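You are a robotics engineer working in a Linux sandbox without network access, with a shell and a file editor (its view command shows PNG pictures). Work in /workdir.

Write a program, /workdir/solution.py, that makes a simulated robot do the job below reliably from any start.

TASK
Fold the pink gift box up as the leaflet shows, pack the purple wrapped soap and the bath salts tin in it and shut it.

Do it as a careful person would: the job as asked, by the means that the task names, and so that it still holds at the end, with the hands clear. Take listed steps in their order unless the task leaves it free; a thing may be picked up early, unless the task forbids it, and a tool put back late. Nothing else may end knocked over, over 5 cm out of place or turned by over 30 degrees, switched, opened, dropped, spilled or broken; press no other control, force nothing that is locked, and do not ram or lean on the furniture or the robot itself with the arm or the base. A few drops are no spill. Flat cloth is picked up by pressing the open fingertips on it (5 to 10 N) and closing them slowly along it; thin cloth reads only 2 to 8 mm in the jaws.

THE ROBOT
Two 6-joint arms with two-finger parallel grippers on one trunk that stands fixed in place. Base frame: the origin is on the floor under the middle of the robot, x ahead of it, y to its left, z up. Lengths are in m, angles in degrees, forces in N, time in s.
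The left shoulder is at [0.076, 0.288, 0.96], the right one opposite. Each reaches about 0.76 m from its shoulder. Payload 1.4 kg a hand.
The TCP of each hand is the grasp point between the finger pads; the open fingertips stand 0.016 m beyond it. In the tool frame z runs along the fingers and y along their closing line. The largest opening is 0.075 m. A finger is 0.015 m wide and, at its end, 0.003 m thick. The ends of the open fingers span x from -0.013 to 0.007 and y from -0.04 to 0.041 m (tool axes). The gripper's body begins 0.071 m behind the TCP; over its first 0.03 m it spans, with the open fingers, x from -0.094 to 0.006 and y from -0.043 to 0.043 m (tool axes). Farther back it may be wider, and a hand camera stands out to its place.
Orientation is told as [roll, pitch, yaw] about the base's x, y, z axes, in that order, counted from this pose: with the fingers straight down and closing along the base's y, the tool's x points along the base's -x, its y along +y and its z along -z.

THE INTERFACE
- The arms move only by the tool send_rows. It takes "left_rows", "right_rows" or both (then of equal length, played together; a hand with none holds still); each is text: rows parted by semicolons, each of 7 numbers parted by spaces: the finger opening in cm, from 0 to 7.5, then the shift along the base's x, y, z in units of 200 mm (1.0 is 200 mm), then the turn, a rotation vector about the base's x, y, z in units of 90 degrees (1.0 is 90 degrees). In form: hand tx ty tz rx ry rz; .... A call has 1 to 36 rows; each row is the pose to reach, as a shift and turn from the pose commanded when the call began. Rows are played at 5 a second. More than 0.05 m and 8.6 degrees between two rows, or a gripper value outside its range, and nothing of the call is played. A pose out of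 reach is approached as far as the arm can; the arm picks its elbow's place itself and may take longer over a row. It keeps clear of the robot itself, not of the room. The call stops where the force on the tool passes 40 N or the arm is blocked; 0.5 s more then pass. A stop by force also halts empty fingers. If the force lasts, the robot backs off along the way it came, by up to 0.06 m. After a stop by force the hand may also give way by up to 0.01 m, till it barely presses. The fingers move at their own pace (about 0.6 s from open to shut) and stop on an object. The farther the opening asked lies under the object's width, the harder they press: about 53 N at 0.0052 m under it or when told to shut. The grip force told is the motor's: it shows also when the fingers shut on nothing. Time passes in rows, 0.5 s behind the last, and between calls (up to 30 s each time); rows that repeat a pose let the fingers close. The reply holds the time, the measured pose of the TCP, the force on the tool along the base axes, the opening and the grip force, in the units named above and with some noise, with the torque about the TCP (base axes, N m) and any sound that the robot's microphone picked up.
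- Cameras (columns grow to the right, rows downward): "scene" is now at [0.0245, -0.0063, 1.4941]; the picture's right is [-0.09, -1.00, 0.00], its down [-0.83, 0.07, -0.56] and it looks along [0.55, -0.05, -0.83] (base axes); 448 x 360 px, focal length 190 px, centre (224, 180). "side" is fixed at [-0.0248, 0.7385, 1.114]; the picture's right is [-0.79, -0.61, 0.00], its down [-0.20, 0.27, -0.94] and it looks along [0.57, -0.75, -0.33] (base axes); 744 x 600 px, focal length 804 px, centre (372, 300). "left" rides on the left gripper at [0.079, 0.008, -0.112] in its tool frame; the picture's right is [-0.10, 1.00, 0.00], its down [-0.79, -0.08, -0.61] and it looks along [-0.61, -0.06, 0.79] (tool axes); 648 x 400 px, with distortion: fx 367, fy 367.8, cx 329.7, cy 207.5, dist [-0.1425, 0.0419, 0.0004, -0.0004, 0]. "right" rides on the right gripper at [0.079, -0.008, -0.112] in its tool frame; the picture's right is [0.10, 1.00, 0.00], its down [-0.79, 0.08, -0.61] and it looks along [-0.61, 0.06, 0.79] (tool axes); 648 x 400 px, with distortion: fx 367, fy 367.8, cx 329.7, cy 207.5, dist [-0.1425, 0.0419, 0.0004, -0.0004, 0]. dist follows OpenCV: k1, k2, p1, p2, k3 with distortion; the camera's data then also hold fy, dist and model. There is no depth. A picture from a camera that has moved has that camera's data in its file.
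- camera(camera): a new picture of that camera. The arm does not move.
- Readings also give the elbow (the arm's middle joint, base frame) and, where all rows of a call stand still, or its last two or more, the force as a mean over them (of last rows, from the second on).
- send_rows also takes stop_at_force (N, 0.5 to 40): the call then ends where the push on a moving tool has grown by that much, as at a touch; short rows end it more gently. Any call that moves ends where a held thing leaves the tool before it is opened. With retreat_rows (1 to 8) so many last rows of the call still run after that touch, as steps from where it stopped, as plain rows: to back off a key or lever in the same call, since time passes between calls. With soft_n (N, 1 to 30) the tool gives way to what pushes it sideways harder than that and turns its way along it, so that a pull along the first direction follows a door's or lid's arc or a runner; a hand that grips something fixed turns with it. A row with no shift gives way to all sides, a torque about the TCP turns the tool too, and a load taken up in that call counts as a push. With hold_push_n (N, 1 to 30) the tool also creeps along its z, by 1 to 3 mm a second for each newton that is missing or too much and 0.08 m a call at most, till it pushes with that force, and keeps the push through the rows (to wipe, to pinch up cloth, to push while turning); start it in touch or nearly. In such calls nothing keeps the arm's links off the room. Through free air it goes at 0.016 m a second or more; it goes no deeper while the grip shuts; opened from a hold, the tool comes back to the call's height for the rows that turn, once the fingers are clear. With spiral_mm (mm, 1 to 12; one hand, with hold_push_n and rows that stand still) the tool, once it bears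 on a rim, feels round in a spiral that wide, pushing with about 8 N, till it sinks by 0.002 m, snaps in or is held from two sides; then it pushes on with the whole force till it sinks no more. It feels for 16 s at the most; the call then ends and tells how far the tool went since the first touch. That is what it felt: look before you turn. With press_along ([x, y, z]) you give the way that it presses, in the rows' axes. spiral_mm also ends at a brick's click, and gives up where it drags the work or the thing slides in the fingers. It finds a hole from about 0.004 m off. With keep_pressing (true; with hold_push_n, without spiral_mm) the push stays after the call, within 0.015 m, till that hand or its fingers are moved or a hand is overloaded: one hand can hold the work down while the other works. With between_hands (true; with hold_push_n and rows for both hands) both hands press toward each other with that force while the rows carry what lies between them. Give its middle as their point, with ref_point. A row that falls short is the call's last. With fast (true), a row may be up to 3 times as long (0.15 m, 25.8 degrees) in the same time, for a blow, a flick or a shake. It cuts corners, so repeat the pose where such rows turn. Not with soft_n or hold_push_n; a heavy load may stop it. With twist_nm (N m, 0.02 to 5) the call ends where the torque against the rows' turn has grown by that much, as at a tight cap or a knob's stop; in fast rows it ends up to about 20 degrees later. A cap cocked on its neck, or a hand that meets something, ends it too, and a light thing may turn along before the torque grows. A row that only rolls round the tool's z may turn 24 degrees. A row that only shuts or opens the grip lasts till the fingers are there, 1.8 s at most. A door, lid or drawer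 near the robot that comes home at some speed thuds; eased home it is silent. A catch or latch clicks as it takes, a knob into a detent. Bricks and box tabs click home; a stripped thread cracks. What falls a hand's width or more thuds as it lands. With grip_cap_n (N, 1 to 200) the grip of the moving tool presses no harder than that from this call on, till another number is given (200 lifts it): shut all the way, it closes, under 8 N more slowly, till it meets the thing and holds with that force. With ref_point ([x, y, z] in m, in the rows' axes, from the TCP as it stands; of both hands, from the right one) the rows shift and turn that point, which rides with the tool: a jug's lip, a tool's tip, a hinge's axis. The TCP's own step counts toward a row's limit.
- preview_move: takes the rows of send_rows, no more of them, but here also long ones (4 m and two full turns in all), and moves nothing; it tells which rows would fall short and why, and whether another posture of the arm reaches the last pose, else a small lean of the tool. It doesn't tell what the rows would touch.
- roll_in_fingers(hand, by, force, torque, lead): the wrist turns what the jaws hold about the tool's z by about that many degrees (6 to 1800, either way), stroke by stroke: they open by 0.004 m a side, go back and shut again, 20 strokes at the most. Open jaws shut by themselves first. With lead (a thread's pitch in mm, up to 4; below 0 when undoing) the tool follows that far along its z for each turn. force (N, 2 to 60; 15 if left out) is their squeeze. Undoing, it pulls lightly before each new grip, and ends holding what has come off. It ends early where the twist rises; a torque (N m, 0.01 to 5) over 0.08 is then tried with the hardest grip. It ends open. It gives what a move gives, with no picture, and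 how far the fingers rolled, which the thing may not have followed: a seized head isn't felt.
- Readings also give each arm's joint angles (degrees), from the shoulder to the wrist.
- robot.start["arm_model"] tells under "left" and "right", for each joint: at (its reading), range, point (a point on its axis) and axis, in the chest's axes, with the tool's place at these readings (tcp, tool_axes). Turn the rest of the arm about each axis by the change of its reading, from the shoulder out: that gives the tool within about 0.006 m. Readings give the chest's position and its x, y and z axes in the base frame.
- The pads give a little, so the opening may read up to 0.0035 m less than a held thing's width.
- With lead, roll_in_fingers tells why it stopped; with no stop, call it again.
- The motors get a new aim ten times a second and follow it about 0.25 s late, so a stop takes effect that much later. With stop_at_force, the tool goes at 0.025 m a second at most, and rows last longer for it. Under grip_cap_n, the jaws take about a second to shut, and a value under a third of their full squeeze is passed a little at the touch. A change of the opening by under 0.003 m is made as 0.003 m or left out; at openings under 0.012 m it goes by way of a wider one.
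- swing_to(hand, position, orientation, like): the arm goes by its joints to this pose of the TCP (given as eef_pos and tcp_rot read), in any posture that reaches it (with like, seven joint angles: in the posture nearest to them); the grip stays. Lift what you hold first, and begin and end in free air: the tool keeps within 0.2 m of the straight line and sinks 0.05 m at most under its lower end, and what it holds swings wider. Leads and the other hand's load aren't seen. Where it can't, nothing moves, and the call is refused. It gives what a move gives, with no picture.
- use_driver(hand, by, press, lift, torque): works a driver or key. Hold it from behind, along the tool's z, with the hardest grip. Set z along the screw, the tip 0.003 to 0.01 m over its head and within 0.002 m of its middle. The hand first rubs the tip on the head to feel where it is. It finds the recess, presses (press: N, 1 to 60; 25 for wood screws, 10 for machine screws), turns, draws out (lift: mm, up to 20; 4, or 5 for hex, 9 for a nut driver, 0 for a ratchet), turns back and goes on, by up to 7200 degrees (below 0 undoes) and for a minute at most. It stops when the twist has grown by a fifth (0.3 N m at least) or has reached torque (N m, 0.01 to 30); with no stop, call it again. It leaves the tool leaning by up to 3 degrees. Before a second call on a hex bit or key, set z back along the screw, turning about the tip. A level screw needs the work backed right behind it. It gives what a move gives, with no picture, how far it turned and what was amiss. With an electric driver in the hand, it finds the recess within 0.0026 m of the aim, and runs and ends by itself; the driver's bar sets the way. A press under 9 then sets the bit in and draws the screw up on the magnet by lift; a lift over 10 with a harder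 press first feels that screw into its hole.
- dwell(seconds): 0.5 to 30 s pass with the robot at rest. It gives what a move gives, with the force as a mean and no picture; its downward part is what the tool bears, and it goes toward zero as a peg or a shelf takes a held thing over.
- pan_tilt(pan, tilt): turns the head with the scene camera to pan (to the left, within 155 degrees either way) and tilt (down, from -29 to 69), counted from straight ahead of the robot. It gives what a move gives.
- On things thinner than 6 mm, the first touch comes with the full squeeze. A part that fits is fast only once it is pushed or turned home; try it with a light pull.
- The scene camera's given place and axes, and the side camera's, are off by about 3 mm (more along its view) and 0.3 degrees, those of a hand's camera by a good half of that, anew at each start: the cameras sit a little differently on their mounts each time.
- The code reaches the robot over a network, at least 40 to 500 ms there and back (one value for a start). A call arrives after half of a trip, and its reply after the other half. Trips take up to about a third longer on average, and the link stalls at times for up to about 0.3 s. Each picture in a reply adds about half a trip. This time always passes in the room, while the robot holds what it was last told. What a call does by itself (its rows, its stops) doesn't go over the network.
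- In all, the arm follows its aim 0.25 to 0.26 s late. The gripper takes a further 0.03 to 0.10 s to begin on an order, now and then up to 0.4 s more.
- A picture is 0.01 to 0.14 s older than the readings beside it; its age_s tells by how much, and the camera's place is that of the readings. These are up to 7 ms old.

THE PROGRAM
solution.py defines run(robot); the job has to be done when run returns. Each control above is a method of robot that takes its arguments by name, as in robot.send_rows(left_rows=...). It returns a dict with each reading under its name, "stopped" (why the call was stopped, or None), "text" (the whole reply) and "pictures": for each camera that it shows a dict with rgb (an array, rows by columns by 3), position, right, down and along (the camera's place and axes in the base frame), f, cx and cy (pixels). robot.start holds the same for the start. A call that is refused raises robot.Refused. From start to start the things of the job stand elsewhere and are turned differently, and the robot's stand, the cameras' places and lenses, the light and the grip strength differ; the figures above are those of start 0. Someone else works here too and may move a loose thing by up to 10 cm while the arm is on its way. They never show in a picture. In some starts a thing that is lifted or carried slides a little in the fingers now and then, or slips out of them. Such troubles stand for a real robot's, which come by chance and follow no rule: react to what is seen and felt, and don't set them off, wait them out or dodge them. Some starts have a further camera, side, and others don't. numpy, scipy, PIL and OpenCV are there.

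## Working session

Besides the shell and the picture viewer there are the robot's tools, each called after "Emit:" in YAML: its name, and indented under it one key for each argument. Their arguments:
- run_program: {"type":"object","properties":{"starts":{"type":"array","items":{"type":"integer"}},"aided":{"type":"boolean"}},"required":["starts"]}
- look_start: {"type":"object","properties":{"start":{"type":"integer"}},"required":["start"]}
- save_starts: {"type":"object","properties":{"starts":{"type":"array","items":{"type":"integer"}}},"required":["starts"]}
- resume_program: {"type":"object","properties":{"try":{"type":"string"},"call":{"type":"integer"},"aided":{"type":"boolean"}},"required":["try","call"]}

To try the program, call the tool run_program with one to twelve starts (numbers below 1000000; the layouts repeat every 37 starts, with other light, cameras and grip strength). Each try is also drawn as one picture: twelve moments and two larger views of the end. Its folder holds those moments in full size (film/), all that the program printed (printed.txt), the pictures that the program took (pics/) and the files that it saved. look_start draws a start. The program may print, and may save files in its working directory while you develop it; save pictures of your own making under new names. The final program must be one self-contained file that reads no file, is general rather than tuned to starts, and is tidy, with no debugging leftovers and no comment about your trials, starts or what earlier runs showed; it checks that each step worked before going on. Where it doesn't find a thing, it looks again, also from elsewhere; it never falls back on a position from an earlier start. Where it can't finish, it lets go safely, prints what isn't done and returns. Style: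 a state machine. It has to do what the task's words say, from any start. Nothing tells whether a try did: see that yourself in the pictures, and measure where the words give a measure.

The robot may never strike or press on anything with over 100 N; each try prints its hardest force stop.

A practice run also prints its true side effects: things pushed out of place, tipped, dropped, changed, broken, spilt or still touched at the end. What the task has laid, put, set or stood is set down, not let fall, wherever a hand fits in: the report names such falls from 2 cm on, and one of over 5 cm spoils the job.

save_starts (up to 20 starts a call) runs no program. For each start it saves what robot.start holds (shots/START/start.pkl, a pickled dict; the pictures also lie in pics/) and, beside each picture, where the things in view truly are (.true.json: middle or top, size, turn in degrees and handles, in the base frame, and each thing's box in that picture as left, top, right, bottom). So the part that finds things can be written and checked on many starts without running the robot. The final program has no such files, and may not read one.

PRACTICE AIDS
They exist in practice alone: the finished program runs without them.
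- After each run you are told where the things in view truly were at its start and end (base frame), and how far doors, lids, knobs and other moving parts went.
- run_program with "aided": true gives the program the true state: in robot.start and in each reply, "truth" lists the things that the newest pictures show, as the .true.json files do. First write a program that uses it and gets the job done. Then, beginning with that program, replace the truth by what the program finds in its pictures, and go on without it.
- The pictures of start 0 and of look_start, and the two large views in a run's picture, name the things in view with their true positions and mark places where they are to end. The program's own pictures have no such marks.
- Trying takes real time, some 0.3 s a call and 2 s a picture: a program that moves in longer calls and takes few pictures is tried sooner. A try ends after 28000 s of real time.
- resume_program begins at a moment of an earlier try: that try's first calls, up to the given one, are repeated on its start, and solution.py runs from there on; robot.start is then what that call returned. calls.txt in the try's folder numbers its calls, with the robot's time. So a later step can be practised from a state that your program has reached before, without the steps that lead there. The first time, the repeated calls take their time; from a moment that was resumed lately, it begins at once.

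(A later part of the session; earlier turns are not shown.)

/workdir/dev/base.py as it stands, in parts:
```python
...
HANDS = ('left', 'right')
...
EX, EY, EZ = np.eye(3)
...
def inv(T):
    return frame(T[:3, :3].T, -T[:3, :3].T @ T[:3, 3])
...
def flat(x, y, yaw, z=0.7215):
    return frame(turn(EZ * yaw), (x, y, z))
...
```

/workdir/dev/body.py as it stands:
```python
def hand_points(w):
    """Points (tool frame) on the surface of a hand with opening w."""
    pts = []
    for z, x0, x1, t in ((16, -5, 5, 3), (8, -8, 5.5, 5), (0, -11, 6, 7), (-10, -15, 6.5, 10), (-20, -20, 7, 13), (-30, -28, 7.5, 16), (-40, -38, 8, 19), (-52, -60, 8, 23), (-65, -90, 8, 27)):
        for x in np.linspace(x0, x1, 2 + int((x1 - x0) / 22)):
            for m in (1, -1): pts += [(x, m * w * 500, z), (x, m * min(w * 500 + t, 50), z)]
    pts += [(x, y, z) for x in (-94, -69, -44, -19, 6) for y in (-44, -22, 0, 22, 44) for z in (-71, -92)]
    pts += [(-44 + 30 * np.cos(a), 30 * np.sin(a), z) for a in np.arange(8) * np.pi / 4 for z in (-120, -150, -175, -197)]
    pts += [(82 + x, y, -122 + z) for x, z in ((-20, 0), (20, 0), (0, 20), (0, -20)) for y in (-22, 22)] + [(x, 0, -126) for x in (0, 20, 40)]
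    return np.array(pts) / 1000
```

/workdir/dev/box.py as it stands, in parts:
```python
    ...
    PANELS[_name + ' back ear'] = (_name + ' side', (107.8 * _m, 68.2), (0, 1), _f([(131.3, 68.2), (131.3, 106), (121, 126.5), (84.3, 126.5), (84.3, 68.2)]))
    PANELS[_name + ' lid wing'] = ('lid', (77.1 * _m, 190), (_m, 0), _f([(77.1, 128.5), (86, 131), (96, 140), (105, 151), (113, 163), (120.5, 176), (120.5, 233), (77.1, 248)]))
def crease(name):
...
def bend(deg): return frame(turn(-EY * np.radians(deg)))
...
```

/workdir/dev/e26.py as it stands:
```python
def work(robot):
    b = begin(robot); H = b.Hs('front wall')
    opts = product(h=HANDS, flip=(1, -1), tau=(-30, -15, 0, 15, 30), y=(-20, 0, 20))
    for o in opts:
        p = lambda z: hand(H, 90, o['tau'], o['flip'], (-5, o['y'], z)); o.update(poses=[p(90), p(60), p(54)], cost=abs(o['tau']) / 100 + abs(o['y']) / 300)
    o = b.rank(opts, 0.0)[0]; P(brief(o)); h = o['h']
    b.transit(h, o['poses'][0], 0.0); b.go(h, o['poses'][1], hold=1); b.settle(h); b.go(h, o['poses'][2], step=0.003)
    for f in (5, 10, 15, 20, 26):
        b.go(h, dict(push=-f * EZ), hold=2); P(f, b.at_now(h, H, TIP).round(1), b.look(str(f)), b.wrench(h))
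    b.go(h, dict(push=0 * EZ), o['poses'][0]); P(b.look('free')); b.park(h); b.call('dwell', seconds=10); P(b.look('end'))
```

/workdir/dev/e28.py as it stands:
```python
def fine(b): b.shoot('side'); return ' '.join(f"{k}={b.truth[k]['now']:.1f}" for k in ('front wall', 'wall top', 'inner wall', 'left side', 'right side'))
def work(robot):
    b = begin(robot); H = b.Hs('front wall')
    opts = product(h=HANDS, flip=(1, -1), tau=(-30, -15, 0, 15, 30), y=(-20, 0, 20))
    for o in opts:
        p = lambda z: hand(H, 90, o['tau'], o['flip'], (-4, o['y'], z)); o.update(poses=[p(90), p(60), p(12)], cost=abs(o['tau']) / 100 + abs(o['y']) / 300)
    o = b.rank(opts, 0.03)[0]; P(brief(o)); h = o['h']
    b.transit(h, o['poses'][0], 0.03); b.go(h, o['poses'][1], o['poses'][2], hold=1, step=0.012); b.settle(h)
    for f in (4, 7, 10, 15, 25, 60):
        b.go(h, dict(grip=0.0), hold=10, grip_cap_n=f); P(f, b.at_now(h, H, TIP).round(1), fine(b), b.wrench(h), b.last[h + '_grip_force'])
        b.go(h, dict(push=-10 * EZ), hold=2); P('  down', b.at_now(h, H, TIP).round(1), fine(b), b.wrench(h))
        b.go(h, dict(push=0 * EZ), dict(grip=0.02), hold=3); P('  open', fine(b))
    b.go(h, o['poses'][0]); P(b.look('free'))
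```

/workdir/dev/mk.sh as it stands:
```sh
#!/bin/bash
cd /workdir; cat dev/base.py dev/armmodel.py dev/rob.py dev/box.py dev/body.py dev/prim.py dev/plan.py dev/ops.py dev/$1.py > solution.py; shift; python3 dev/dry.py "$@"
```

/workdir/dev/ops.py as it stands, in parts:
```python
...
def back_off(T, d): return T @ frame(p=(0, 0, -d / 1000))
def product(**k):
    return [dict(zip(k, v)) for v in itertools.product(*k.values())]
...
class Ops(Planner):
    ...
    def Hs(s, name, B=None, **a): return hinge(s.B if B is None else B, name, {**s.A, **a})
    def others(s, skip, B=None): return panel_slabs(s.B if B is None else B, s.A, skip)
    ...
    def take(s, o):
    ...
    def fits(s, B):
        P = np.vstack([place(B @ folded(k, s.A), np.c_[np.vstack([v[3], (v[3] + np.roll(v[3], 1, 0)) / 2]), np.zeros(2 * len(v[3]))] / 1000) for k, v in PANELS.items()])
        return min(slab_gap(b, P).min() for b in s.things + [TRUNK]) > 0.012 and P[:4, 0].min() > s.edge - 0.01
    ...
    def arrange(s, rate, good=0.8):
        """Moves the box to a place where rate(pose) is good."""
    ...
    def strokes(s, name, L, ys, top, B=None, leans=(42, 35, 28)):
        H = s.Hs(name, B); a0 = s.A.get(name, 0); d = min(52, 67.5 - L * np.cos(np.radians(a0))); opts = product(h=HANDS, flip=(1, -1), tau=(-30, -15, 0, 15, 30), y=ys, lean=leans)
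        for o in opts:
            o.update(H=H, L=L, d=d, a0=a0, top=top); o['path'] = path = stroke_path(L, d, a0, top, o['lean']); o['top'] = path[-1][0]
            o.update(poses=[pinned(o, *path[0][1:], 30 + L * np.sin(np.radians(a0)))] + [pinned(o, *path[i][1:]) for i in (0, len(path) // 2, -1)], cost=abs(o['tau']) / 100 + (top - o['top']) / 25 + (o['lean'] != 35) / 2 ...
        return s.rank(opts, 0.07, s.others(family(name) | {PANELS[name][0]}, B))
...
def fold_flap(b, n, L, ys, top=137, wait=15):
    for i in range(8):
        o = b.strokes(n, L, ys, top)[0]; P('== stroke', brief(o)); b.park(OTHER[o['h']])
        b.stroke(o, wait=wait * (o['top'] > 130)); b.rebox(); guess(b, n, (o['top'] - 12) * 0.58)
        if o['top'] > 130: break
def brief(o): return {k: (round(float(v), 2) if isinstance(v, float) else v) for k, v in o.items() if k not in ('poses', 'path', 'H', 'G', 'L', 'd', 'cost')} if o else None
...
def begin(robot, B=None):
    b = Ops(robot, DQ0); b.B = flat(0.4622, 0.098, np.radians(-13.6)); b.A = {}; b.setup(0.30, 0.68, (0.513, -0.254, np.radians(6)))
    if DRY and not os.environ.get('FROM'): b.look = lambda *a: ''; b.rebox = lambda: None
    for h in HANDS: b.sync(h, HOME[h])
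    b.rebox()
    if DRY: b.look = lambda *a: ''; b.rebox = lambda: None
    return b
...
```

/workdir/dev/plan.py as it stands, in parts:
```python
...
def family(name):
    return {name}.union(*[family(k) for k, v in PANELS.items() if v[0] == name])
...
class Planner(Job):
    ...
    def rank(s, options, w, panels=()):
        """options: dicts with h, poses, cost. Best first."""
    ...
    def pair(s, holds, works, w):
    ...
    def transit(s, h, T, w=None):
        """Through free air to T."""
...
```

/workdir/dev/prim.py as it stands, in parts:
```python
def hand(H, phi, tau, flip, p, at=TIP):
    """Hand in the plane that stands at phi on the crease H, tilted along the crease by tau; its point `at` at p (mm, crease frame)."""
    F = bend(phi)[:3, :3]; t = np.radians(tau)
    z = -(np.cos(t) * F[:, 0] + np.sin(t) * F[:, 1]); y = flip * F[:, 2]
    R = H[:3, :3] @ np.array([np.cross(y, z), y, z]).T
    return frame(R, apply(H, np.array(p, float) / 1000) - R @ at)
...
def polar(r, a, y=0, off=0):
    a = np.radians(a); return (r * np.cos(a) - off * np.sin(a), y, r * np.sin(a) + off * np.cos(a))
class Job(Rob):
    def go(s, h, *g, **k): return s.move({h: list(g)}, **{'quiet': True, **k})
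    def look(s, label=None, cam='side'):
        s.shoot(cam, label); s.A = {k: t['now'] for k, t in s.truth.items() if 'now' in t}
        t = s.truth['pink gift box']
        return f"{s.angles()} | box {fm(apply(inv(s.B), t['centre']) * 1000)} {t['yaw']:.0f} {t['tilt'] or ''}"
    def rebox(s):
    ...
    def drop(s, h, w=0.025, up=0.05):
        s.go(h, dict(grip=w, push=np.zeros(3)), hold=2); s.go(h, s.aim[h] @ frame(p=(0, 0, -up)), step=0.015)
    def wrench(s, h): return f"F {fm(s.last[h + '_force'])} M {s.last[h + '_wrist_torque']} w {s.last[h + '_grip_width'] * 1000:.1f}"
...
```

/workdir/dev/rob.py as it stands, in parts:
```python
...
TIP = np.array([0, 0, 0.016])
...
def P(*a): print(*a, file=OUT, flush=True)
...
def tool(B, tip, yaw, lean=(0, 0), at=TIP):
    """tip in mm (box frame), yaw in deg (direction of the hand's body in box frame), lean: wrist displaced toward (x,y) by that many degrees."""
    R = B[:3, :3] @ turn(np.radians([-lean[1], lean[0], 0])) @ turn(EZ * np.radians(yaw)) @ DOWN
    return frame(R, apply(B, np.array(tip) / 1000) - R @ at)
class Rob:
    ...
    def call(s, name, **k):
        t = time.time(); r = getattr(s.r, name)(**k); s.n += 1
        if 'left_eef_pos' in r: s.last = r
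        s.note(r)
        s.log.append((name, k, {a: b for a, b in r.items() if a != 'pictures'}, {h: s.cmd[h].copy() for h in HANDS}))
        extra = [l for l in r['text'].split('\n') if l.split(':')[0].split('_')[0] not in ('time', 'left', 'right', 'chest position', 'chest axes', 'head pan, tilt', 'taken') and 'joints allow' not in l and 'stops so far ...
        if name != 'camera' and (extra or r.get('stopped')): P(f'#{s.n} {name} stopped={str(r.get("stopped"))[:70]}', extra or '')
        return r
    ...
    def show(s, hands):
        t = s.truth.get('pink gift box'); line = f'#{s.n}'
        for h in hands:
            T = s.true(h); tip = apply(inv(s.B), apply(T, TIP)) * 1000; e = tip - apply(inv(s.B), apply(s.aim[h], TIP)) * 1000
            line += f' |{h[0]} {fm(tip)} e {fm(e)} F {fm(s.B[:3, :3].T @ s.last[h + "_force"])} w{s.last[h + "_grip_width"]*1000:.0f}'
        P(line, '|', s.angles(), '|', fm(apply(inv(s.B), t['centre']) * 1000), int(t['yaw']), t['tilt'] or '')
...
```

```bash
cd /workdir; R=$(ls -d runs/* | tail -1); echo $R; cat $R/out.txt | tail -n +3
```

```text
runs/041_start0
box [0.4532 0.1053 5.2532] fw=90 iw=109 lbe=80 lfe=90 ls=88 rbe=71 rs=89 wt=70
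{'h': 'left', 'flip': 1, 'tau': 0, 'y': 0, 'room': 1.88, 'score': 1.09}
4 [-4.5  1.3 12.8] front wall=89.6 wall top=69.7 inner wall=105.9 left side=88.1 right side=88.1 F 0,0,1 M [0.02, 0.0, 0.0] w 12.2 4.0
  down [-5.1  1.3  7.7] front wall=89.6 wall top=69.8 inner wall=106.1 left side=88.2 right side=88.1 F -2,0,6 M [0.1, 0.01, -0.03] w 12.5
  open front wall=88.8 wall top=68.3 inner wall=97.5 left side=87.8 right side=87.8
7 [-4.4  1.7 15.1] front wall=89.5 wall top=70.3 inner wall=104.4 left side=88.1 right side=88.1 F 2,-2,0 M [0.02, 0.03, -0.03] w 12.9 4.9
  down [-5.3  2.  11.5] front wall=89.5 wall top=70.3 inner wall=104.5 left side=88.2 right side=88.1 F 0,0,7 M [0.08, 0.08, -0.02] w 12.9
  open front wall=88.8 wall top=68.7 inner wall=96.9 left side=87.9 right side=87.9
10 [-4.4  1.3 14. ] front wall=89.9 wall top=72.6 inner wall=107.6 left side=88.4 right side=88.4 F -1,0,0 M [-0.01, 0.04, -0.01] w 8.9 21.1
  down [-5.6  2.  11.8] front wall=89.9 wall top=72.6 inner wall=107.6 left side=88.4 right side=88.4 F 0,-1,8 M [0.01, 0.08, 0.0] w 8.9
  open front wall=89.8 wall top=69.7 inner wall=108.7 left side=88.4 right side=88.3
15 [-4.4  2.4 15.8] front wall=89.8 wall top=73.3 inner wall=106.9 left side=88.5 right side=88.5 F -3,2,0 M [-0.01, -0.02, 0.01] w 8.9 16.7
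  down [-4.2  2.8 13.4] front wall=89.8 wall top=73.3 inner wall=106.9 left side=88.5 right side=88.5 F 3,-2,9 M [0.06, 0.05, -0.01] w 8.9
  open front wall=89.7 wall top=73.1 inner wall=105.8 left side=88.5 right side=88.5
25 [-3.5  2.9 16.6] front wall=89.8 wall top=73.5 inner wall=106.7 left side=88.5 right side=88.5 F -2,0,0 M [-0.03, 0.0, 0.0] w 8.6 30.7
  down [-3.8  2.8 13. ] front wall=89.9 wall top=73.7 inner wall=106.5 left side=88.5 right side=88.5 F -4,2,9 M [0.0, -0.17, -0.01] w 8.6
  open front wall=89.7 wall top=73.4 inner wall=105.4 left side=88.5 right side=88.5
60 [-3.4  2.8 17.9] front wall=89.9 wall top=73.8 inner wall=106.4 left side=88.5 right side=88.5 F -1,2,1 M [-0.02, 0.02, 0.03] w 8.6 52.7
  down [-3.8  2.9 15.4] front wall=89.9 wall top=73.9 inner wall=106.4 left side=88.5 right side=88.5 F -3,1,10 M [-0.01, -0.22, 0.04] w 8.6
  open front wall=89.7 wall top=73.5 inner wall=105.3 left side=88.5 right side=88.5
fw=90 iw=105 lbe=80 lfe=90 ls=88 rbe=71 rfe=90 rs=88 wt=74 | box 1,3,0 5 
```

```bash
cd /workdir; sed -e "s/b.look(str(f))/fine(b)/; s/P(b.look('free'))/P(fine(b))/; s/P(b.look('end'))/P(fine(b))/" dev/e26.py > /tmp/x.py; head -1 dev/e28.py | cat - /tmp/x.py > dev/e29.py; tail -1 runs/041_start0/calls.txt; FROM=041_start0:362 dev/mk.sh e29 -q 2>&1 | tail -1
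```

```text
362 679.3 s camera
rows 96
```

Emit:
resume_program:
  try: "041_start0"
  call: 362
  aided: true

```text
start 0: the program ran to its end; ended at 723 s after 26 calls; force stops 0; side effects: none; picture: runs/042_start0/film.png
truly, at the start (base frame, m): pink gift box middle [0.462, 0.098, 0.721], turned -14.0 degrees; purple wrapped soap middle [0.556, -0.25, 0.734], turned -80.0 degrees; pink gift box inside top [0.463, 0.1, 0.723], turned -14.0 degrees; bath salts tin middle [0.47, -0.258, 0.734], turned -84.0 degrees; pink gift box left side middle [0.358, 0.124, 0.721], turned to -0.0 degrees (shut 90.0, open 0.0); pink gift box left front ear middle [0.335, 0.029, 0.721], turned to -0.0 degrees (shut 90.0, open 0.0); pink gift box front wall middle [0.439, 0.004, 0.721], turned to -0.0 degrees (shut 90.0, open 0.0); pink gift box left back ear middle [0.381, 0.218, 0.721], turned to 0.0 degrees (shut 90.0, open 0.0); pink gift box wall top middle [0.432, -0.024, 0.721], turned to -0.0 degrees (shut 90.0, open 0.0); pink gift box inner wall middle [0.426, -0.052, 0.721], turned to -0.0 degrees (shut 90.0, open 0.0); pink gift box back wall middle [0.485, 0.193, 0.721], turned to -0.0 degrees (shut 90.0, open 0.0); pink gift box right side middle [0.566, 0.073, 0.721], turned to -0.0 degrees (shut 90.0, open 0.0); pink gift box right front ear middle [0.543, -0.021, 0.721], turned to -0.0 degrees (shut 90.0, open 0.0); pink gift box left lid wing middle [0.414, 0.308, 0.721], turned to 0.0 degrees (shut 90.0, open 0.0); pink gift box lid middle [0.507, 0.282, 0.721], turned to 0.0 degrees (shut 90.0, open 0.0); pink gift box right back ear middle [0.589, 0.167, 0.721], turned to 0.0 degrees (shut 90.0, open 0.0)
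truly, at the end (base frame, m): pink gift box middle [0.454, 0.108, 0.722], turned 5.0 degrees; purple wrapped soap middle [0.556, -0.25, 0.734], turned -80.0 degrees; pink gift box inside top [0.454, 0.11, 0.723], turned 5.0 degrees; bath salts tin middle [0.47, -0.258, 0.734], turned -84.0 degrees; pink gift box lid flap middle [0.428, 0.384, 0.722], turned to 0.1 degrees (shut 90.0, open 0.0); pink gift box left lid wing middle [0.34, 0.291, 0.722], turned to 0.0 degrees (shut 90.0, open 0.0); pink gift box lid middle [0.436, 0.297, 0.722], turned to 0.0 degrees (shut 90.0, open 0.0); pink gift box left back ear middle [0.394, 0.176, 0.747], turned to 80.2 degrees (shut 90.0, open 0.0); pink gift box right lid wing middle [0.532, 0.309, 0.722], turned to 0.3 degrees (shut 90.0, open 0.0); pink gift box back wall middle [0.445, 0.205, 0.722], turned to -0.0 degrees (shut 90.0, open 0.0); black soap tray middle [0.513, -0.254, 0.724], turned -84.0 degrees; pink gift box right back ear middle [0.501, 0.191, 0.747], turned to 71.2 degrees (shut 90.0, open 0.0); pink gift box left side middle [0.373, 0.101, 0.747], turned to 89.3 degrees (shut 90.0, open 0.0); pink gift box right side middle [0.535, 0.116, 0.747], turned to 89.3 degrees (shut 90.0, open 0.0)
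truly, parts that move: pink gift box left side turns from 90 (shut) to 0 (open) degrees: -0 at the start, -0 to 89.3 on the way, 89.3 at the end; pink gift box left front ear turns from 90 (shut) to 0 (open) degrees: -0 at the start, -0 to 90.4 on the way, 89.6 at the end; pink gift box front wall turns from 90 (shut) to 0 (open) degrees: -0 at the start, -0 to 90.4 on the way, 89.4 at the end; pink gift box left back ear turns from 90 (shut) to 0 (open) degrees: 0 at the start, 0 to 80.2 on the way, 80.2 at the end; pink gift box wall top turns from 90 (shut) to 0 (open) degrees: -0 at the start, -0 to 90.4 on the way, 90.4 at the end; pink gift box inner wall turns from 90 (shut) to 0 (open) degrees: -0 at the start, -0 to 108.7 on the way, 88.8 at the end; pink gift box back wall turns from 90 (shut) to 0 (open) degrees: -0 at the start, -0.5 to 0.3 on the way, -0 at the end; pink gift box right side turns from 90 (shut) to 0 (open) degrees: -0 at the start, -0 to 89.4 on the way, 89.3 at the end
```

```bash
cd /workdir; R=$(ls -d runs/* | tail -1); echo $R; cat $R/out.txt | tail -n +3
```

```text
runs/042_start0
box [0.454  0.1083 5.496 ] fw=90 iw=105 lbe=80 lfe=90 ls=88 rbe=71 rs=88 wt=74
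{'h': 'left', 'flip': 1, 'tau': 0, 'y': 0, 'room': 1.93, 'score': 1.1}
5 [-4.6  0.2 52. ] front wall=89.6 wall top=78.0 inner wall=101.0 left side=88.6 right side=88.6 F 0,1,6 M [-0.01, 0.07, 0.03] w 0.0
#14 send_rows stopped=None ['heard: click, click']
10 [-4.8 -0.1 50.5] front wall=89.5 wall top=80.6 inner wall=98.5 left side=88.7 right side=88.7 F -2,1,11 M [-0.01, 0.0, 0.0] w 0.0
15 [-4.9  0.3 49.4] front wall=89.6 wall top=82.8 inner wall=96.4 left side=88.8 right side=88.8 F 3,-1,16 M [0.03, 0.09, 0.01] w 0.0
20 [-5.1 -0.1 47.9] front wall=89.7 wall top=83.9 inner wall=95.2 left side=88.9 right side=88.9 F 2,0,19 M [0.02, 0.13, 0.01] w 0.0
26 [-6.9 -1.2 44.6] front wall=90.4 wall top=90.1 inner wall=89.8 left side=89.3 right side=89.3 F 2,-1,25 M [0.04, 0.1, 0.01] w 0.0
front wall=89.4 wall top=90.4 inner wall=88.8 left side=89.3 right side=89.3
front wall=89.4 wall top=90.4 inner wall=88.8 left side=89.3 right side=89.3
```

```bash
cd /workdir; sed -i "s/('lid', (77.1 \* _m, 190)/('lid', (77.1 * _m, 205)/" dev/box.py; sed -i "s/if o\['top'\] > 130: break/if o['top'] > top - 6: break/" dev/ops.py
cat > dev/e30.py <<'E'
def work(robot):
    b = begin(robot)
    for n, L, ys, top in (('left lid wing', 43.4, (-15, 0, 15), 76), ('right lid wing', 43.4, (-15, 0, 15), 76), ('lid flap', 42.4, (-30, 0, 30), 80)):
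        b.arrange(lambda B: min(b.strokes(n, L, ys, top, B)[0]['score'], 0.9), 0.5)
        fold_flap(b, n, L, ys, top)
E
tail -1 runs/042_start0/calls.txt; FROM=042_start0:388 dev/mk.sh e30 -q 2>&1 | tail -1; grep == out.txt
```

```text
388 722.8 s camera
rows 419grep: out.txt: No such file or directory
```

```bash
cd /workdir; cat dev/dry.py; FROM=042_start0:388 dev/mk.sh e30 2>&1 | grep -E '==|UNRE|rows' | cut -c1-200
```

```text
import sys, pickle, os, numpy as np
src = open('/workdir/solution.py').read()
os.makedirs('/tmp/dry', exist_ok=True); os.chdir('/tmp/dry')
g = {}; exec(compile(src, 'solution.py', 'exec'), g)
import json
class Fake:
    def __init__(s, start):
        s.start = dict(start); s.st = {k: v for k, v in start.items() if k not in ('pictures',)}; s.pics = start['pictures']
        s.ch = {h: g['Chain'](g['ARM_MODEL'][h], np.array([0, 0, 0.96])) for h in g['HANDS']}
        s.T = {h: g['frame'](g['from_rpy'](start[h + '_tcp_rot']), start[h + '_eef_pos']) for h in g['HANDS']}
        s.q = {h: np.radians(start[h + '_joint angles'])[s.ch[h].used] for h in g['HANDS']}
        s.rows = 0
    def put(s, h, T):
        s.q[h], e = s.ch[h].ik(T, s.q[h]); s.T[h] = T
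        s.st[h + '_eef_pos'] = T[:3, 3].tolist(); s.st[h + '_tcp_rot'] = g['to_rpy'](T[:3, :3]).tolist(); s.st[h + '_joint angles'] = np.insert(np.degrees(s.q[h]), 2, 0).tolist()
    def reply(s): return {**s.st, 'stopped': None, 'text': ''}
    def send_rows(s, left_rows=None, right_rows=None, **k):
        for h, rows in (('left', left_rows), ('right', right_rows)):
            if not rows: continue
            A = s.T[h]; Q = []
            for r in rows.split(';'):
                v = np.array(r.split(), float); T = g['frame'](g['turn'](v[4:] * np.pi / 2) @ A[:3, :3], A[:3, 3] + v[1:4] * 0.2)
                d = g['gap'](T, s.T[h])
                if np.linalg.norm(d[:3]) > 0.05 or np.degrees(np.linalg.norm(d[3:])) > 8.6: g['P']('ROW TOO LONG', h, d)
                s.put(h, T); s.st[h + '_grip_width'] = v[0] / 100; s.rows += 1; Q.append(np.degrees(s.q[h]))
            if '-q' in sys.argv: g['P']('   q', h, Q[-1].round(0))
        return s.reply()
    def swing_to(s, hand, position, orientation, **k): s.put(hand, g['frame'](g['from_rpy'](orientation), position)); return s.reply()
    def dwell(s, **k): return s.reply()
    def pan_tilt(s, **k): return s.reply()
    def camera(s, camera): return dict(pictures={camera: s.pics[camera]}, text='', truth=s.st['truth'])
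st = pickle.load(open('/workdir/shots/0/start.pkl', 'rb'))
tr = {}
for c in ('scene', 'side', 'left'):
    d = json.load(open(f'/workdir/shots/0/pics/000_{c}.true.json'))
    for t in (d if isinstance(d, list) else d['things']): tr[t['name']] = t
st['truth'] = list(tr.values())
if os.environ.get('FROM'):
    run, n = os.environ['FROM'].split(':'); log = pickle.load(open(f'/workdir/runs/{run}/log.pkl', 'rb'))
    for name, k, r, cmd in log[:int(n)]:
        for t in r.get('truth', []): tr[t['name']] = t
        if 'left_eef_pos' in r: st.update({a: b for a, b in r.items() if a not in ('pic', 'state')})
    st['truth'] = list(tr.values())
f = Fake(st); g['run'](f); g['OUT'].close()
for l in open('out.txt'):
    if '-v' in sys.argv or 'UNREACH' in l or 'TOO LONG' in l or l.startswith('   q') or l.startswith('=='): print(l.rstrip()[:200])
print('rows', f.rows)
== stroke {'h': 'left', 'flip': 1, 'tau': 0, 'y': 0, 'lean': 35, 'a0': 0.0, 'top': 24.0, 'room': 2.29, 'score': -0.97}
== stroke {'h': 'left', 'flip': -1, 'tau': 0, 'y': 0, 'lean': 42, 'a0': 6.96, 'top': 74.96, 'room': 0.84, 'score': 0.79}
== stroke {'h': 'left', 'flip': 1, 'tau': 0, 'y': 0, 'lean': 35, 'a0': 0.3, 'top': 24.3, 'room': 3.33, 'score': -0.92}
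== stroke {'h': 'left', 'flip': -1, 'tau': 0, 'y': 0, 'lean': 42, 'a0': 7.13, 'top': 75.13, 'room': 2.3, 'score': 1.03}
== stroke {'h': 'left', 'flip': -1, 'tau': 0, 'y': 0, 'lean': 35, 'a0': 0.1, 'top': 24.1, 'room': 4.59, 'score': -1.09}
== stroke {'h': 'left', 'flip': -1, 'tau': 0, 'y': 0, 'lean': 42, 'a0': 7.02, 'top': 77.02, 'room': 1.99, 'score': 0.93}
rows 419
```

```bash
cd /workdir; sed -i '/b.arrange/d' dev/e30.py; FROM=042_start0:388 dev/mk.sh e30 2>&1 | tail -1
```

```text
rows 419
```

Emit:
resume_program:
  try: "042_start0"
  call: 388
  aided: true

```text
start 0: the program ran to its end; ended at 870 s after 96 calls; force stops 0; side effects: none; picture: runs/043_start0/film.png
truly, at the start (base frame, m): pink gift box middle [0.462, 0.098, 0.721], turned -14.0 degrees; purple wrapped soap middle [0.556, -0.25, 0.734], turned -80.0 degrees; pink gift box inside top [0.463, 0.1, 0.723], turned -14.0 degrees; bath salts tin middle [0.47, -0.258, 0.734], turned -84.0 degrees; pink gift box left side middle [0.358, 0.124, 0.721], turned to -0.0 degrees (shut 90.0, open 0.0); pink gift box left front ear middle [0.335, 0.029, 0.721], turned to -0.0 degrees (shut 90.0, open 0.0); pink gift box front wall middle [0.439, 0.004, 0.721], turned to -0.0 degrees (shut 90.0, open 0.0); pink gift box left back ear middle [0.381, 0.218, 0.721], turned to 0.0 degrees (shut 90.0, open 0.0); pink gift box wall top middle [0.432, -0.024, 0.721], turned to -0.0 degrees (shut 90.0, open 0.0); pink gift box inner wall middle [0.426, -0.052, 0.721], turned to -0.0 degrees (shut 90.0, open 0.0); pink gift box back wall middle [0.485, 0.193, 0.721], turned to -0.0 degrees (shut 90.0, open 0.0); pink gift box right side middle [0.566, 0.073, 0.721], turned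 to -0.0 degrees (shut 90.0, open 0.0); pink gift box right front ear middle [0.543, -0.021, 0.721], turned to -0.0 degrees (shut 90.0, open 0.0); pink gift box left lid wing middle [0.414, 0.308, 0.721], turned to 0.0 degrees (shut 90.0, open 0.0); pink gift box lid middle [0.507, 0.282, 0.721], turned to 0.0 degrees (shut 90.0, open 0.0); pink gift box right back ear middle [0.589, 0.167, 0.721], turned to 0.0 degrees (shut 90.0, open 0.0)
truly, at the end (base frame, m): pink gift box middle [0.449, 0.103, 0.722], turned 7.0 degrees; purple wrapped soap middle [0.556, -0.25, 0.734], turned -80.0 degrees; pink gift box inside top [0.449, 0.105, 0.723], turned 7.0 degrees; bath salts tin middle [0.47, -0.258, 0.734], turned -84.0 degrees; pink gift box lid flap middle [0.416, 0.374, 0.732], turned to 31.4 degrees (shut 90.0, open 0.0); pink gift box lid middle [0.426, 0.291, 0.721], turned to 0.0 degrees (shut 90.0, open 0.0); pink gift box left lid wing middle [0.333, 0.282, 0.731], turned to 30.6 degrees (shut 90.0, open 0.0); pink gift box right lid wing middle [0.52, 0.305, 0.729], turned to 22.2 degrees (shut 90.0, open 0.0); pink gift box back wall middle [0.438, 0.199, 0.721], turned to -0.0 degrees (shut 90.0, open 0.0); pink gift box right back ear middle [0.494, 0.186, 0.747], turned to 71.2 degrees (shut 90.0, open 0.0); pink gift box left back ear middle [0.387, 0.169, 0.747], turned to 80.2 degrees (shut 90.0, open 0.0); pink gift box left side middle [0.368, 0.093, 0.747], turned to 89.3 degrees (shut 90.0, open 0.0); pink gift box right side middle [0.531, 0.113, 0.747], turned to 89.3 degrees (shut 90.0, open 0.0); pink gift box inner wall middle [0.457, 0.039, 0.747], turned to 88.8 degrees (shut 90.0, open 0.0); pink gift box wall top middle [0.458,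 0.035, 0.773], turned to 90.4 degrees (shut 90.0, open 0.0); pink gift box front wall middle [0.458, 0.032, 0.747], turned to 89.4 degrees (shut 90.0, open 0.0)
truly, parts that move: pink gift box left side turns from 90 (shut) to 0 (open) degrees: -0 at the start, -0 to 89.3 on the way, 89.3 at the end; pink gift box left front ear turns from 90 (shut) to 0 (open) degrees: -0 at the start, -0 to -0 on the way, -0 at the end; pink gift box front wall turns from 90 (shut) to 0 (open) degrees: -0 at the start, -0 to 90.4 on the way, 89.4 at the end; pink gift box left back ear turns from 90 (shut) to 0 (open) degrees: 0 at the start, 0 to 80.2 on the way, 80.2 at the end; pink gift box wall top turns from 90 (shut) to 0 (open) degrees: -0 at the start, -0 to 90.4 on the way, 90.4 at the end; pink gift box inner wall turns from 90 (shut) to 0 (open) degrees: -0 at the start, -0 to 105.3 on the way, 88.8 at the end; pink gift box back wall turns from 90 (shut) to 0 (open) degrees: -0 at the start, -0.1 to -0 on the way, -0 at the end; pink gift box right side turns from 90 (shut) to 0 (open) degrees: -0 at the start, -0 to 89.3 on the way, 89.3 at the end
```

```bash
cd /workdir; R=$(ls -d runs/* | tail -1); echo $R; cat $R/out.txt | tail -n +3 | sed 's/fw=.*lbe=80//; s/rbe=.*rfe=90//' | cut -c1-170; tail -1 $R/calls.txt
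```

```text
runs/043_start0
box [0.4539 0.1083 5.4522] lbe=80 ls=89 rbe=71 rs=89
== stroke {'h': 'left', 'flip': 1, 'tau': 0, 'y': 0, 'lean': 35, 'a0': 0.0, 'top': 24.0, 'room': 2.29, 'score': -0.97}
down [-20.8   0.   -0.6] [53.7 -0.1 -3.3]
squeeze [-20.8  -1.9  -0.3] [46.1 -1.7 -2.2] 8.2
lift [24.  13.1 66. ] [-21.8  -1.2   0. ] [33.7 -1.2 12.5] 0.0568 0.2  ls=89 rbe=71 rs=89 wt=90 | box -1,0,0 5 
free  ls=89 rbe=71 rs=89 wt=90 | box -1,0,0 5 
box [0.4531 0.108  5.4678]  ls=89 rbe=71 rs=89 wt=90
== stroke {'h': 'left', 'flip': 1, 'tau': 0, 'y': 0, 'lean': 35, 'a0': 0.1, 'top': 24.1, 'room': 2.28, 'score': -0.96}
down [-24.3   2.1  -0.1] [48.6  2.2 -3.2]
squeeze [-22.4   0.7  -0.7] [47.1  0.9 -3. ] 9.5
lift [24.1 13.1 66. ] [-24.1   0.7   0. ] [41.9  0.9 15.3] 0.0677 8.1  llw=25 ls=89 rbe=71 rs=89 wt=90 | box -1,0,0 6 
free  llw=8 ls=89 rbe=71 rs=89 wt=90 | box -1,0,0 6 
box [0.4522 0.108  5.6494]  llw=8 ls=89 rbe=71 rs=89 wt=90
== stroke {'h': 'left', 'flip': -1, 'tau': 0, 'y': 0, 'lean': 42, 'a0': 7.7, 'top': 75.7, 'room': 0.91, 'score': 0.9}
down [-22.1  -2.9  -0.7] [51.2 -2.7 -3.5]
squeeze [-21.   -1.3  -0.7] [45.  -1.4 -2.7] 14.6
lift [75.7 41.7 54.1] [-15.2  -1.    0.2] [17.8 -0.8 31.1] 0.0452 2.0  llw=65 ls=89 rbe=71 rs=89 wt=90 | box 1,0,0 5 
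free  llw=31 ls=89 rbe=71 rs=89 wt=90 | box 1,0,0 5 
box [0.453  0.1076 5.0959]  llw=31 ls=89 rbe=71 rs=89 wt=90
== stroke {'h': 'left', 'flip': 1, 'tau': 0, 'y': 0, 'lean': 35, 'a0': 0.3, 'top': 24.3, 'room': 3.35, 'score': -0.92}
down [-24.6   0.9  -0.9] [48.6  1.  -4.2]
squeeze [-21.4   1.1  -0.8] [45.6  1.2 -2.8] 12.0
lift [24.3 13.1 66. ] [-20.8   3.8   0.3] [35.5  3.9 13.5] 0.0578 0.0  llw=31 ls=89 rbe=71 rlw=5 rs=89 wt=90 | box 0,0,0 5 
free  llw=31 ls=89 rbe=71 rlw=5 rs=89 wt=90 | box 0,0,0 5 
box [0.4532 0.1076 5.2413]  llw=31 ls=89 rbe=71 rlw=5 rs=89 wt=90
== stroke {'h': 'left', 'flip': -1, 'tau': 0, 'y': 0, 'lean': 42, 'a0': 5.0, 'top': 72.0, 'room': 2.34, 'score': 0.91}
down [-21.2  -0.3  -1.5] [51.1 -0.6 -3.9]
squeeze [-20.1  -0.6  -0.6] [44.2 -0.8 -2.5] 13.6
#63 send_rows stopped=stopped in row 16 (left hand): the arm was blocked (hand on something  
lift [72.  41.4 55.3] [-11.8   0.3   8.6] [22.7  0.4 41.9] 0.0479 0.2  llw=31 ls=89 rbe=71 rlw=22 rs=89 wt=90 | box -2,-1,0 6 
free  llw=31 ls=89 rbe=71 rlw=22 rs=89 wt=90 | box -5,-3,0 7 
box [0.449  0.1039 7.1009]  llw=31 ls=89 rbe=71 rlw=22 rs=89 wt=90
== stroke {'h': 'left', 'flip': -1, 'tau': 0, 'y': 0, 'lean': 35, 'a0': 0.2, 'top': 24.2, 'room': 4.82, 'score': -1.08}
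#70 |l 97,204,63 e -3,-1,-7 F 1,-1,0 w72 |  llw=31 ls=89 rbe=71 rlw=22 rs=89 wt=90 | 0,0,0 7 
down [-23.3  -3.   -0.8] [50.8 -3.3 -3. ]
squeeze [-22.6  -3.2  -0.6] [44.4 -3.6 -2.7] 9.2
lift [24.2 12.7 66. ] [-22.9  -3.2   0.4] [40.5 -3.3 14.6] 0.065 7.6  llw=31 ls=89 lf=23 rbe=71 rlw=22 rs=89 wt=90 | box 0,2,0 7 
free  llw=31 ls=89 lf=6 rbe=71 rlw=22 rs=89 wt=90 | box 0,2,0 7 
box [0.449  0.106  7.0808]  llw=31 ls=89 lf=6 rbe=71 rlw=22 rs=89 wt=90
== stroke {'h': 'left', 'flip': -1, 'tau': 0, 'y': 0, 'lean': 42, 'a0': 5.8, 'top': 74.8, 'room': 2.91, 'score': 0.89}
down [-24.    1.6  -0.6] [50.2  1.6 -2.8]
squeeze [-23.2   1.7  -0.6] [43.8  1.5 -2.7] 10.9
lift [74.8 41.5 54.2] [-14.2   1.2   0. ] [19.3  1.6 30.7] 0.0455 3.4  llw=31 ls=89 lf=66 rbe=71 rlw=22 rs=89 wt=90 | box 0,1,0 7 
free  llw=31 ls=89 lf=31 rbe=71 rlw=22 rs=89 wt=90 | box 0,-3,0 7 
box [0.4493 0.103  7.0485]  llw=31 ls=89 lf=31 rbe=71 rlw=22 rs=89 wt=90
484 869.8 s camera
```

```bash
cd /workdir; cat >> dev/ops.py <<'E'
WINGS = ('left lid wing', 'right lid wing')
def presses(b, spots, B=None):
    B = b.B if B is None else B; opts = product(h=HANDS, spot=spots, yaw=range(0, 360, 45), lean=((0, 0), (0, -20), (20, -10), (-20, -10)))
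    for o in opts:
        T = tool(B, (*o['spot'], 1.5), o['yaw'], o['lean']); o.update(poses=[back_off(T, 75), back_off(T, 35), T], cost=np.hypot(*o['lean']) / 200)
    return b.rank(opts, 0.0, b.others({'base'}, B))
def press(b, o, f=15):
    h = o['h']; b.at[h] = TIP; b.transit(h, o['poses'][0], 0.0); b.go(h, back_off(o['poses'][-1], 8), step=0.02); b.go(h, o['poses'][-1], dict(push=-f * EZ), step=0.004)
def unpress(b, o): b.go(o['h'], dict(push=0 * EZ), o['poses'][0], step=0.02)
def lifts(b, B=None):
    B = b.B if B is None else B; opts = product(name=WINGS, h=HANDS, flip=(1, -1), lean=(60, 45, 30), phi=(60, 75))
    for o in opts:
        H = b.Hs(o['name'], B); back = np.sign(H[:3, 1] @ B[:3, 1]); a0 = b.A[o['name']]; K = b.Hs('back wall', B)
        o.update(H=H, a0=a0, L=43.4, rg=24, y=-5 * back, tau=o['lean'] * back); p = lambda a: hand(H, o['phi'], o['tau'], o['flip'], polar(24, a, o['y']))
        o.update(poses=[back_off(p(a0), 45), p(a0), *[K @ bend(a) @ inv(K) @ p(o['phi']) for a in (0, 30, 60, 92)]], cost=(o['phi'] - a0) / 200 + abs(o['lean'] - 45) / 200)
    return b.rank(opts, 0.025, b.others(family('back wall'), B))
E
cat > dev/e31.py <<'E'
def work(robot):
    b = begin(robot)
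    plan = lambda B: b.pair(presses(b, ((0, -30), (-40, -30), (40, -30)), B), lifts(b, B), 0.025)
    b.arrange(lambda B: plan(B)[0], 1.6); sc, a, o = plan(b.B); P('== pair', round(sc, 2), brief(a), brief(o)); h = o['h']
    press(b, a); b.take(o); P('taken', b.look('taken'), b.wrench(h)); K = b.Hs('back wall'); T = b.aim[h]
    for angles in ((10, 20, 30), (40, 50, 60), (70, 80, 88), (93,)):
        b.go(h, *[K @ bend(x) @ inv(K) @ T for x in angles], step=0.015, astep=4, hold=1); b.show([h]); P(angles[-1], b.look('up'), b.wrench(h))
    b.call('dwell', seconds=10); P(b.look())
    b.go(h, *[K @ bend(x) @ inv(K) @ T for x in (80, 65, 52)], step=0.015, astep=4); b.drop(h); P('free', b.look('free')); unpress(b, a); b.rebox(); b.look('end')
E
FROM=043_start0:484 dev/mk.sh e31 2>&1 | tail -8
```

```text
== arrange 1.37 [0.41 0.1 ] -38.0 {'name': 'left side', 'h': 'left', 'flip': 1, 'tau': 0, 'y': 0, 'room': 1.78, 'score': 1.09}
== pair 1.37 {'h': 'right', 'spot': (0, -30), 'yaw': 90, 'lean': (20, -10), 'room': 0.76, 'score': 0.69} {'name': 'left lid wing', 'h': 'left', 'flip': -1, 'lean': 30, 'phi': 60, 'a0': 30.6, 'rg': 24,
rows 210
```

```bash
cd /workdir; cat > dev/e32.py <<'E'
def work(robot):
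    b = begin(robot)
    for yaw in range(-90, 271, 30):
        row = []
        for x, y in ((0.36, 0.0), (0.36, 0.12), (0.44, 0.0), (0.44, 0.12), (0.40, 0.25)):
            B = flat(x, y, np.radians(yaw)); o = lifts(b, B)[0]; sc = b.pair(presses(b, ((0, -30), (-40, -30), (40, -30)), B), lifts(b, B), 0.025)[0]
            row.append(f"{'' if b.fits(B) else 'X'}{o['room']:.1f}/{sc:.1f} {o['h'][0]}{o['name'][0]}{o['lean']}")
        P('==', yaw, row)
E
FROM=043_start0:484 dev/mk.sh e32 2>&1 | tail -14
```

```text
== -90 ['X-12.0/-9.0 ll30', 'X-10.7/-9.0 ll30', 'X-19.9/-9.0 ll30', 'X-18.7/-9.0 ll30', 'X-15.6/-9.0 ll30']
== -60 ['X0.1/1.0 ll30', 'X-3.2/-9.0 ll30', 'X-5.1/-9.0 ll30', 'X-7.3/-9.0 ll30', '-7.9/-9.0 ll30']
== -30 ['X-0.5/-9.0 ll45', 'X-0.1/-9.0 ll30', '0.4/0.5 ll30', '1.1/1.0 ll30', '-0.4/-9.0 ll30']
== 0 ['X-0.7/-9.0 ll60', 'X-0.3/-9.0 ll60', '-0.3/-9.0 ll45', '-0.2/-9.0 ll30', '0.5/-9.0 ll45']
== 30 ['X-3.2/-9.0 rl30', 'X-1.0/-9.0 lr60', '-2.6/-9.0 rl30', '-1.7/-9.0 ll60', '-0.9/-9.0 ll60']
== 60 ['X-2.8/-9.0 rl30', 'X-1.7/-9.0 lr60', '-1.8/-9.0 rl45', '-1.6/-9.0 rl45', '-0.6/-9.0 lr60']
== 90 ['X-2.1/-9.0 lr30', 'X-2.7/-9.0 lr30', '-1.2/-9.0 lr60', '-2.9/-9.0 lr60', '-1.5/-9.0 lr60']
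== 120 ['X-2.8/-9.0 lr30', 'X-2.7/-9.0 lr30', '-2.0/-9.0 lr45', '-0.8/-9.0 lr30', 'X-1.8/-9.0 ll60']
== 150 ['X-3.5/-9.0 lr30', 'X-3.6/-9.0 lr30', 'X-2.6/-9.0 lr30', '-2.2/-9.0 lr30', '-2.3/-9.0 lr30']
== 180 ['X-0.4/-9.0 rr60', 'X-1.2/-9.0 rr60', 'X-0.2/-9.0 rr45', '-2.7/-9.0 rr60', '0.3/-9.0 lr30']
== 210 ['X-0.7/-9.0 rr45', 'X-0.8/-9.0 rr45', 'X-0.8/-9.0 rr45', '-0.5/-9.0 rr45', '-4.5/-9.0 rr60']
== 240 ['X-0.9/-9.0 rr30', 'X-1.6/-9.0 rr30', 'X-4.9/-9.0 rr30', 'X-3.2/-9.0 rr30', 'X-1.2/-9.0 rr30']
== 270 ['X-12.0/-9.0 ll30', 'X-10.7/-9.0 ll30', 'X-19.9/-9.0 ll30', 'X-18.7/-9.0 ll30', 'X-15.6/-9.0 ll30']
rows 0
```

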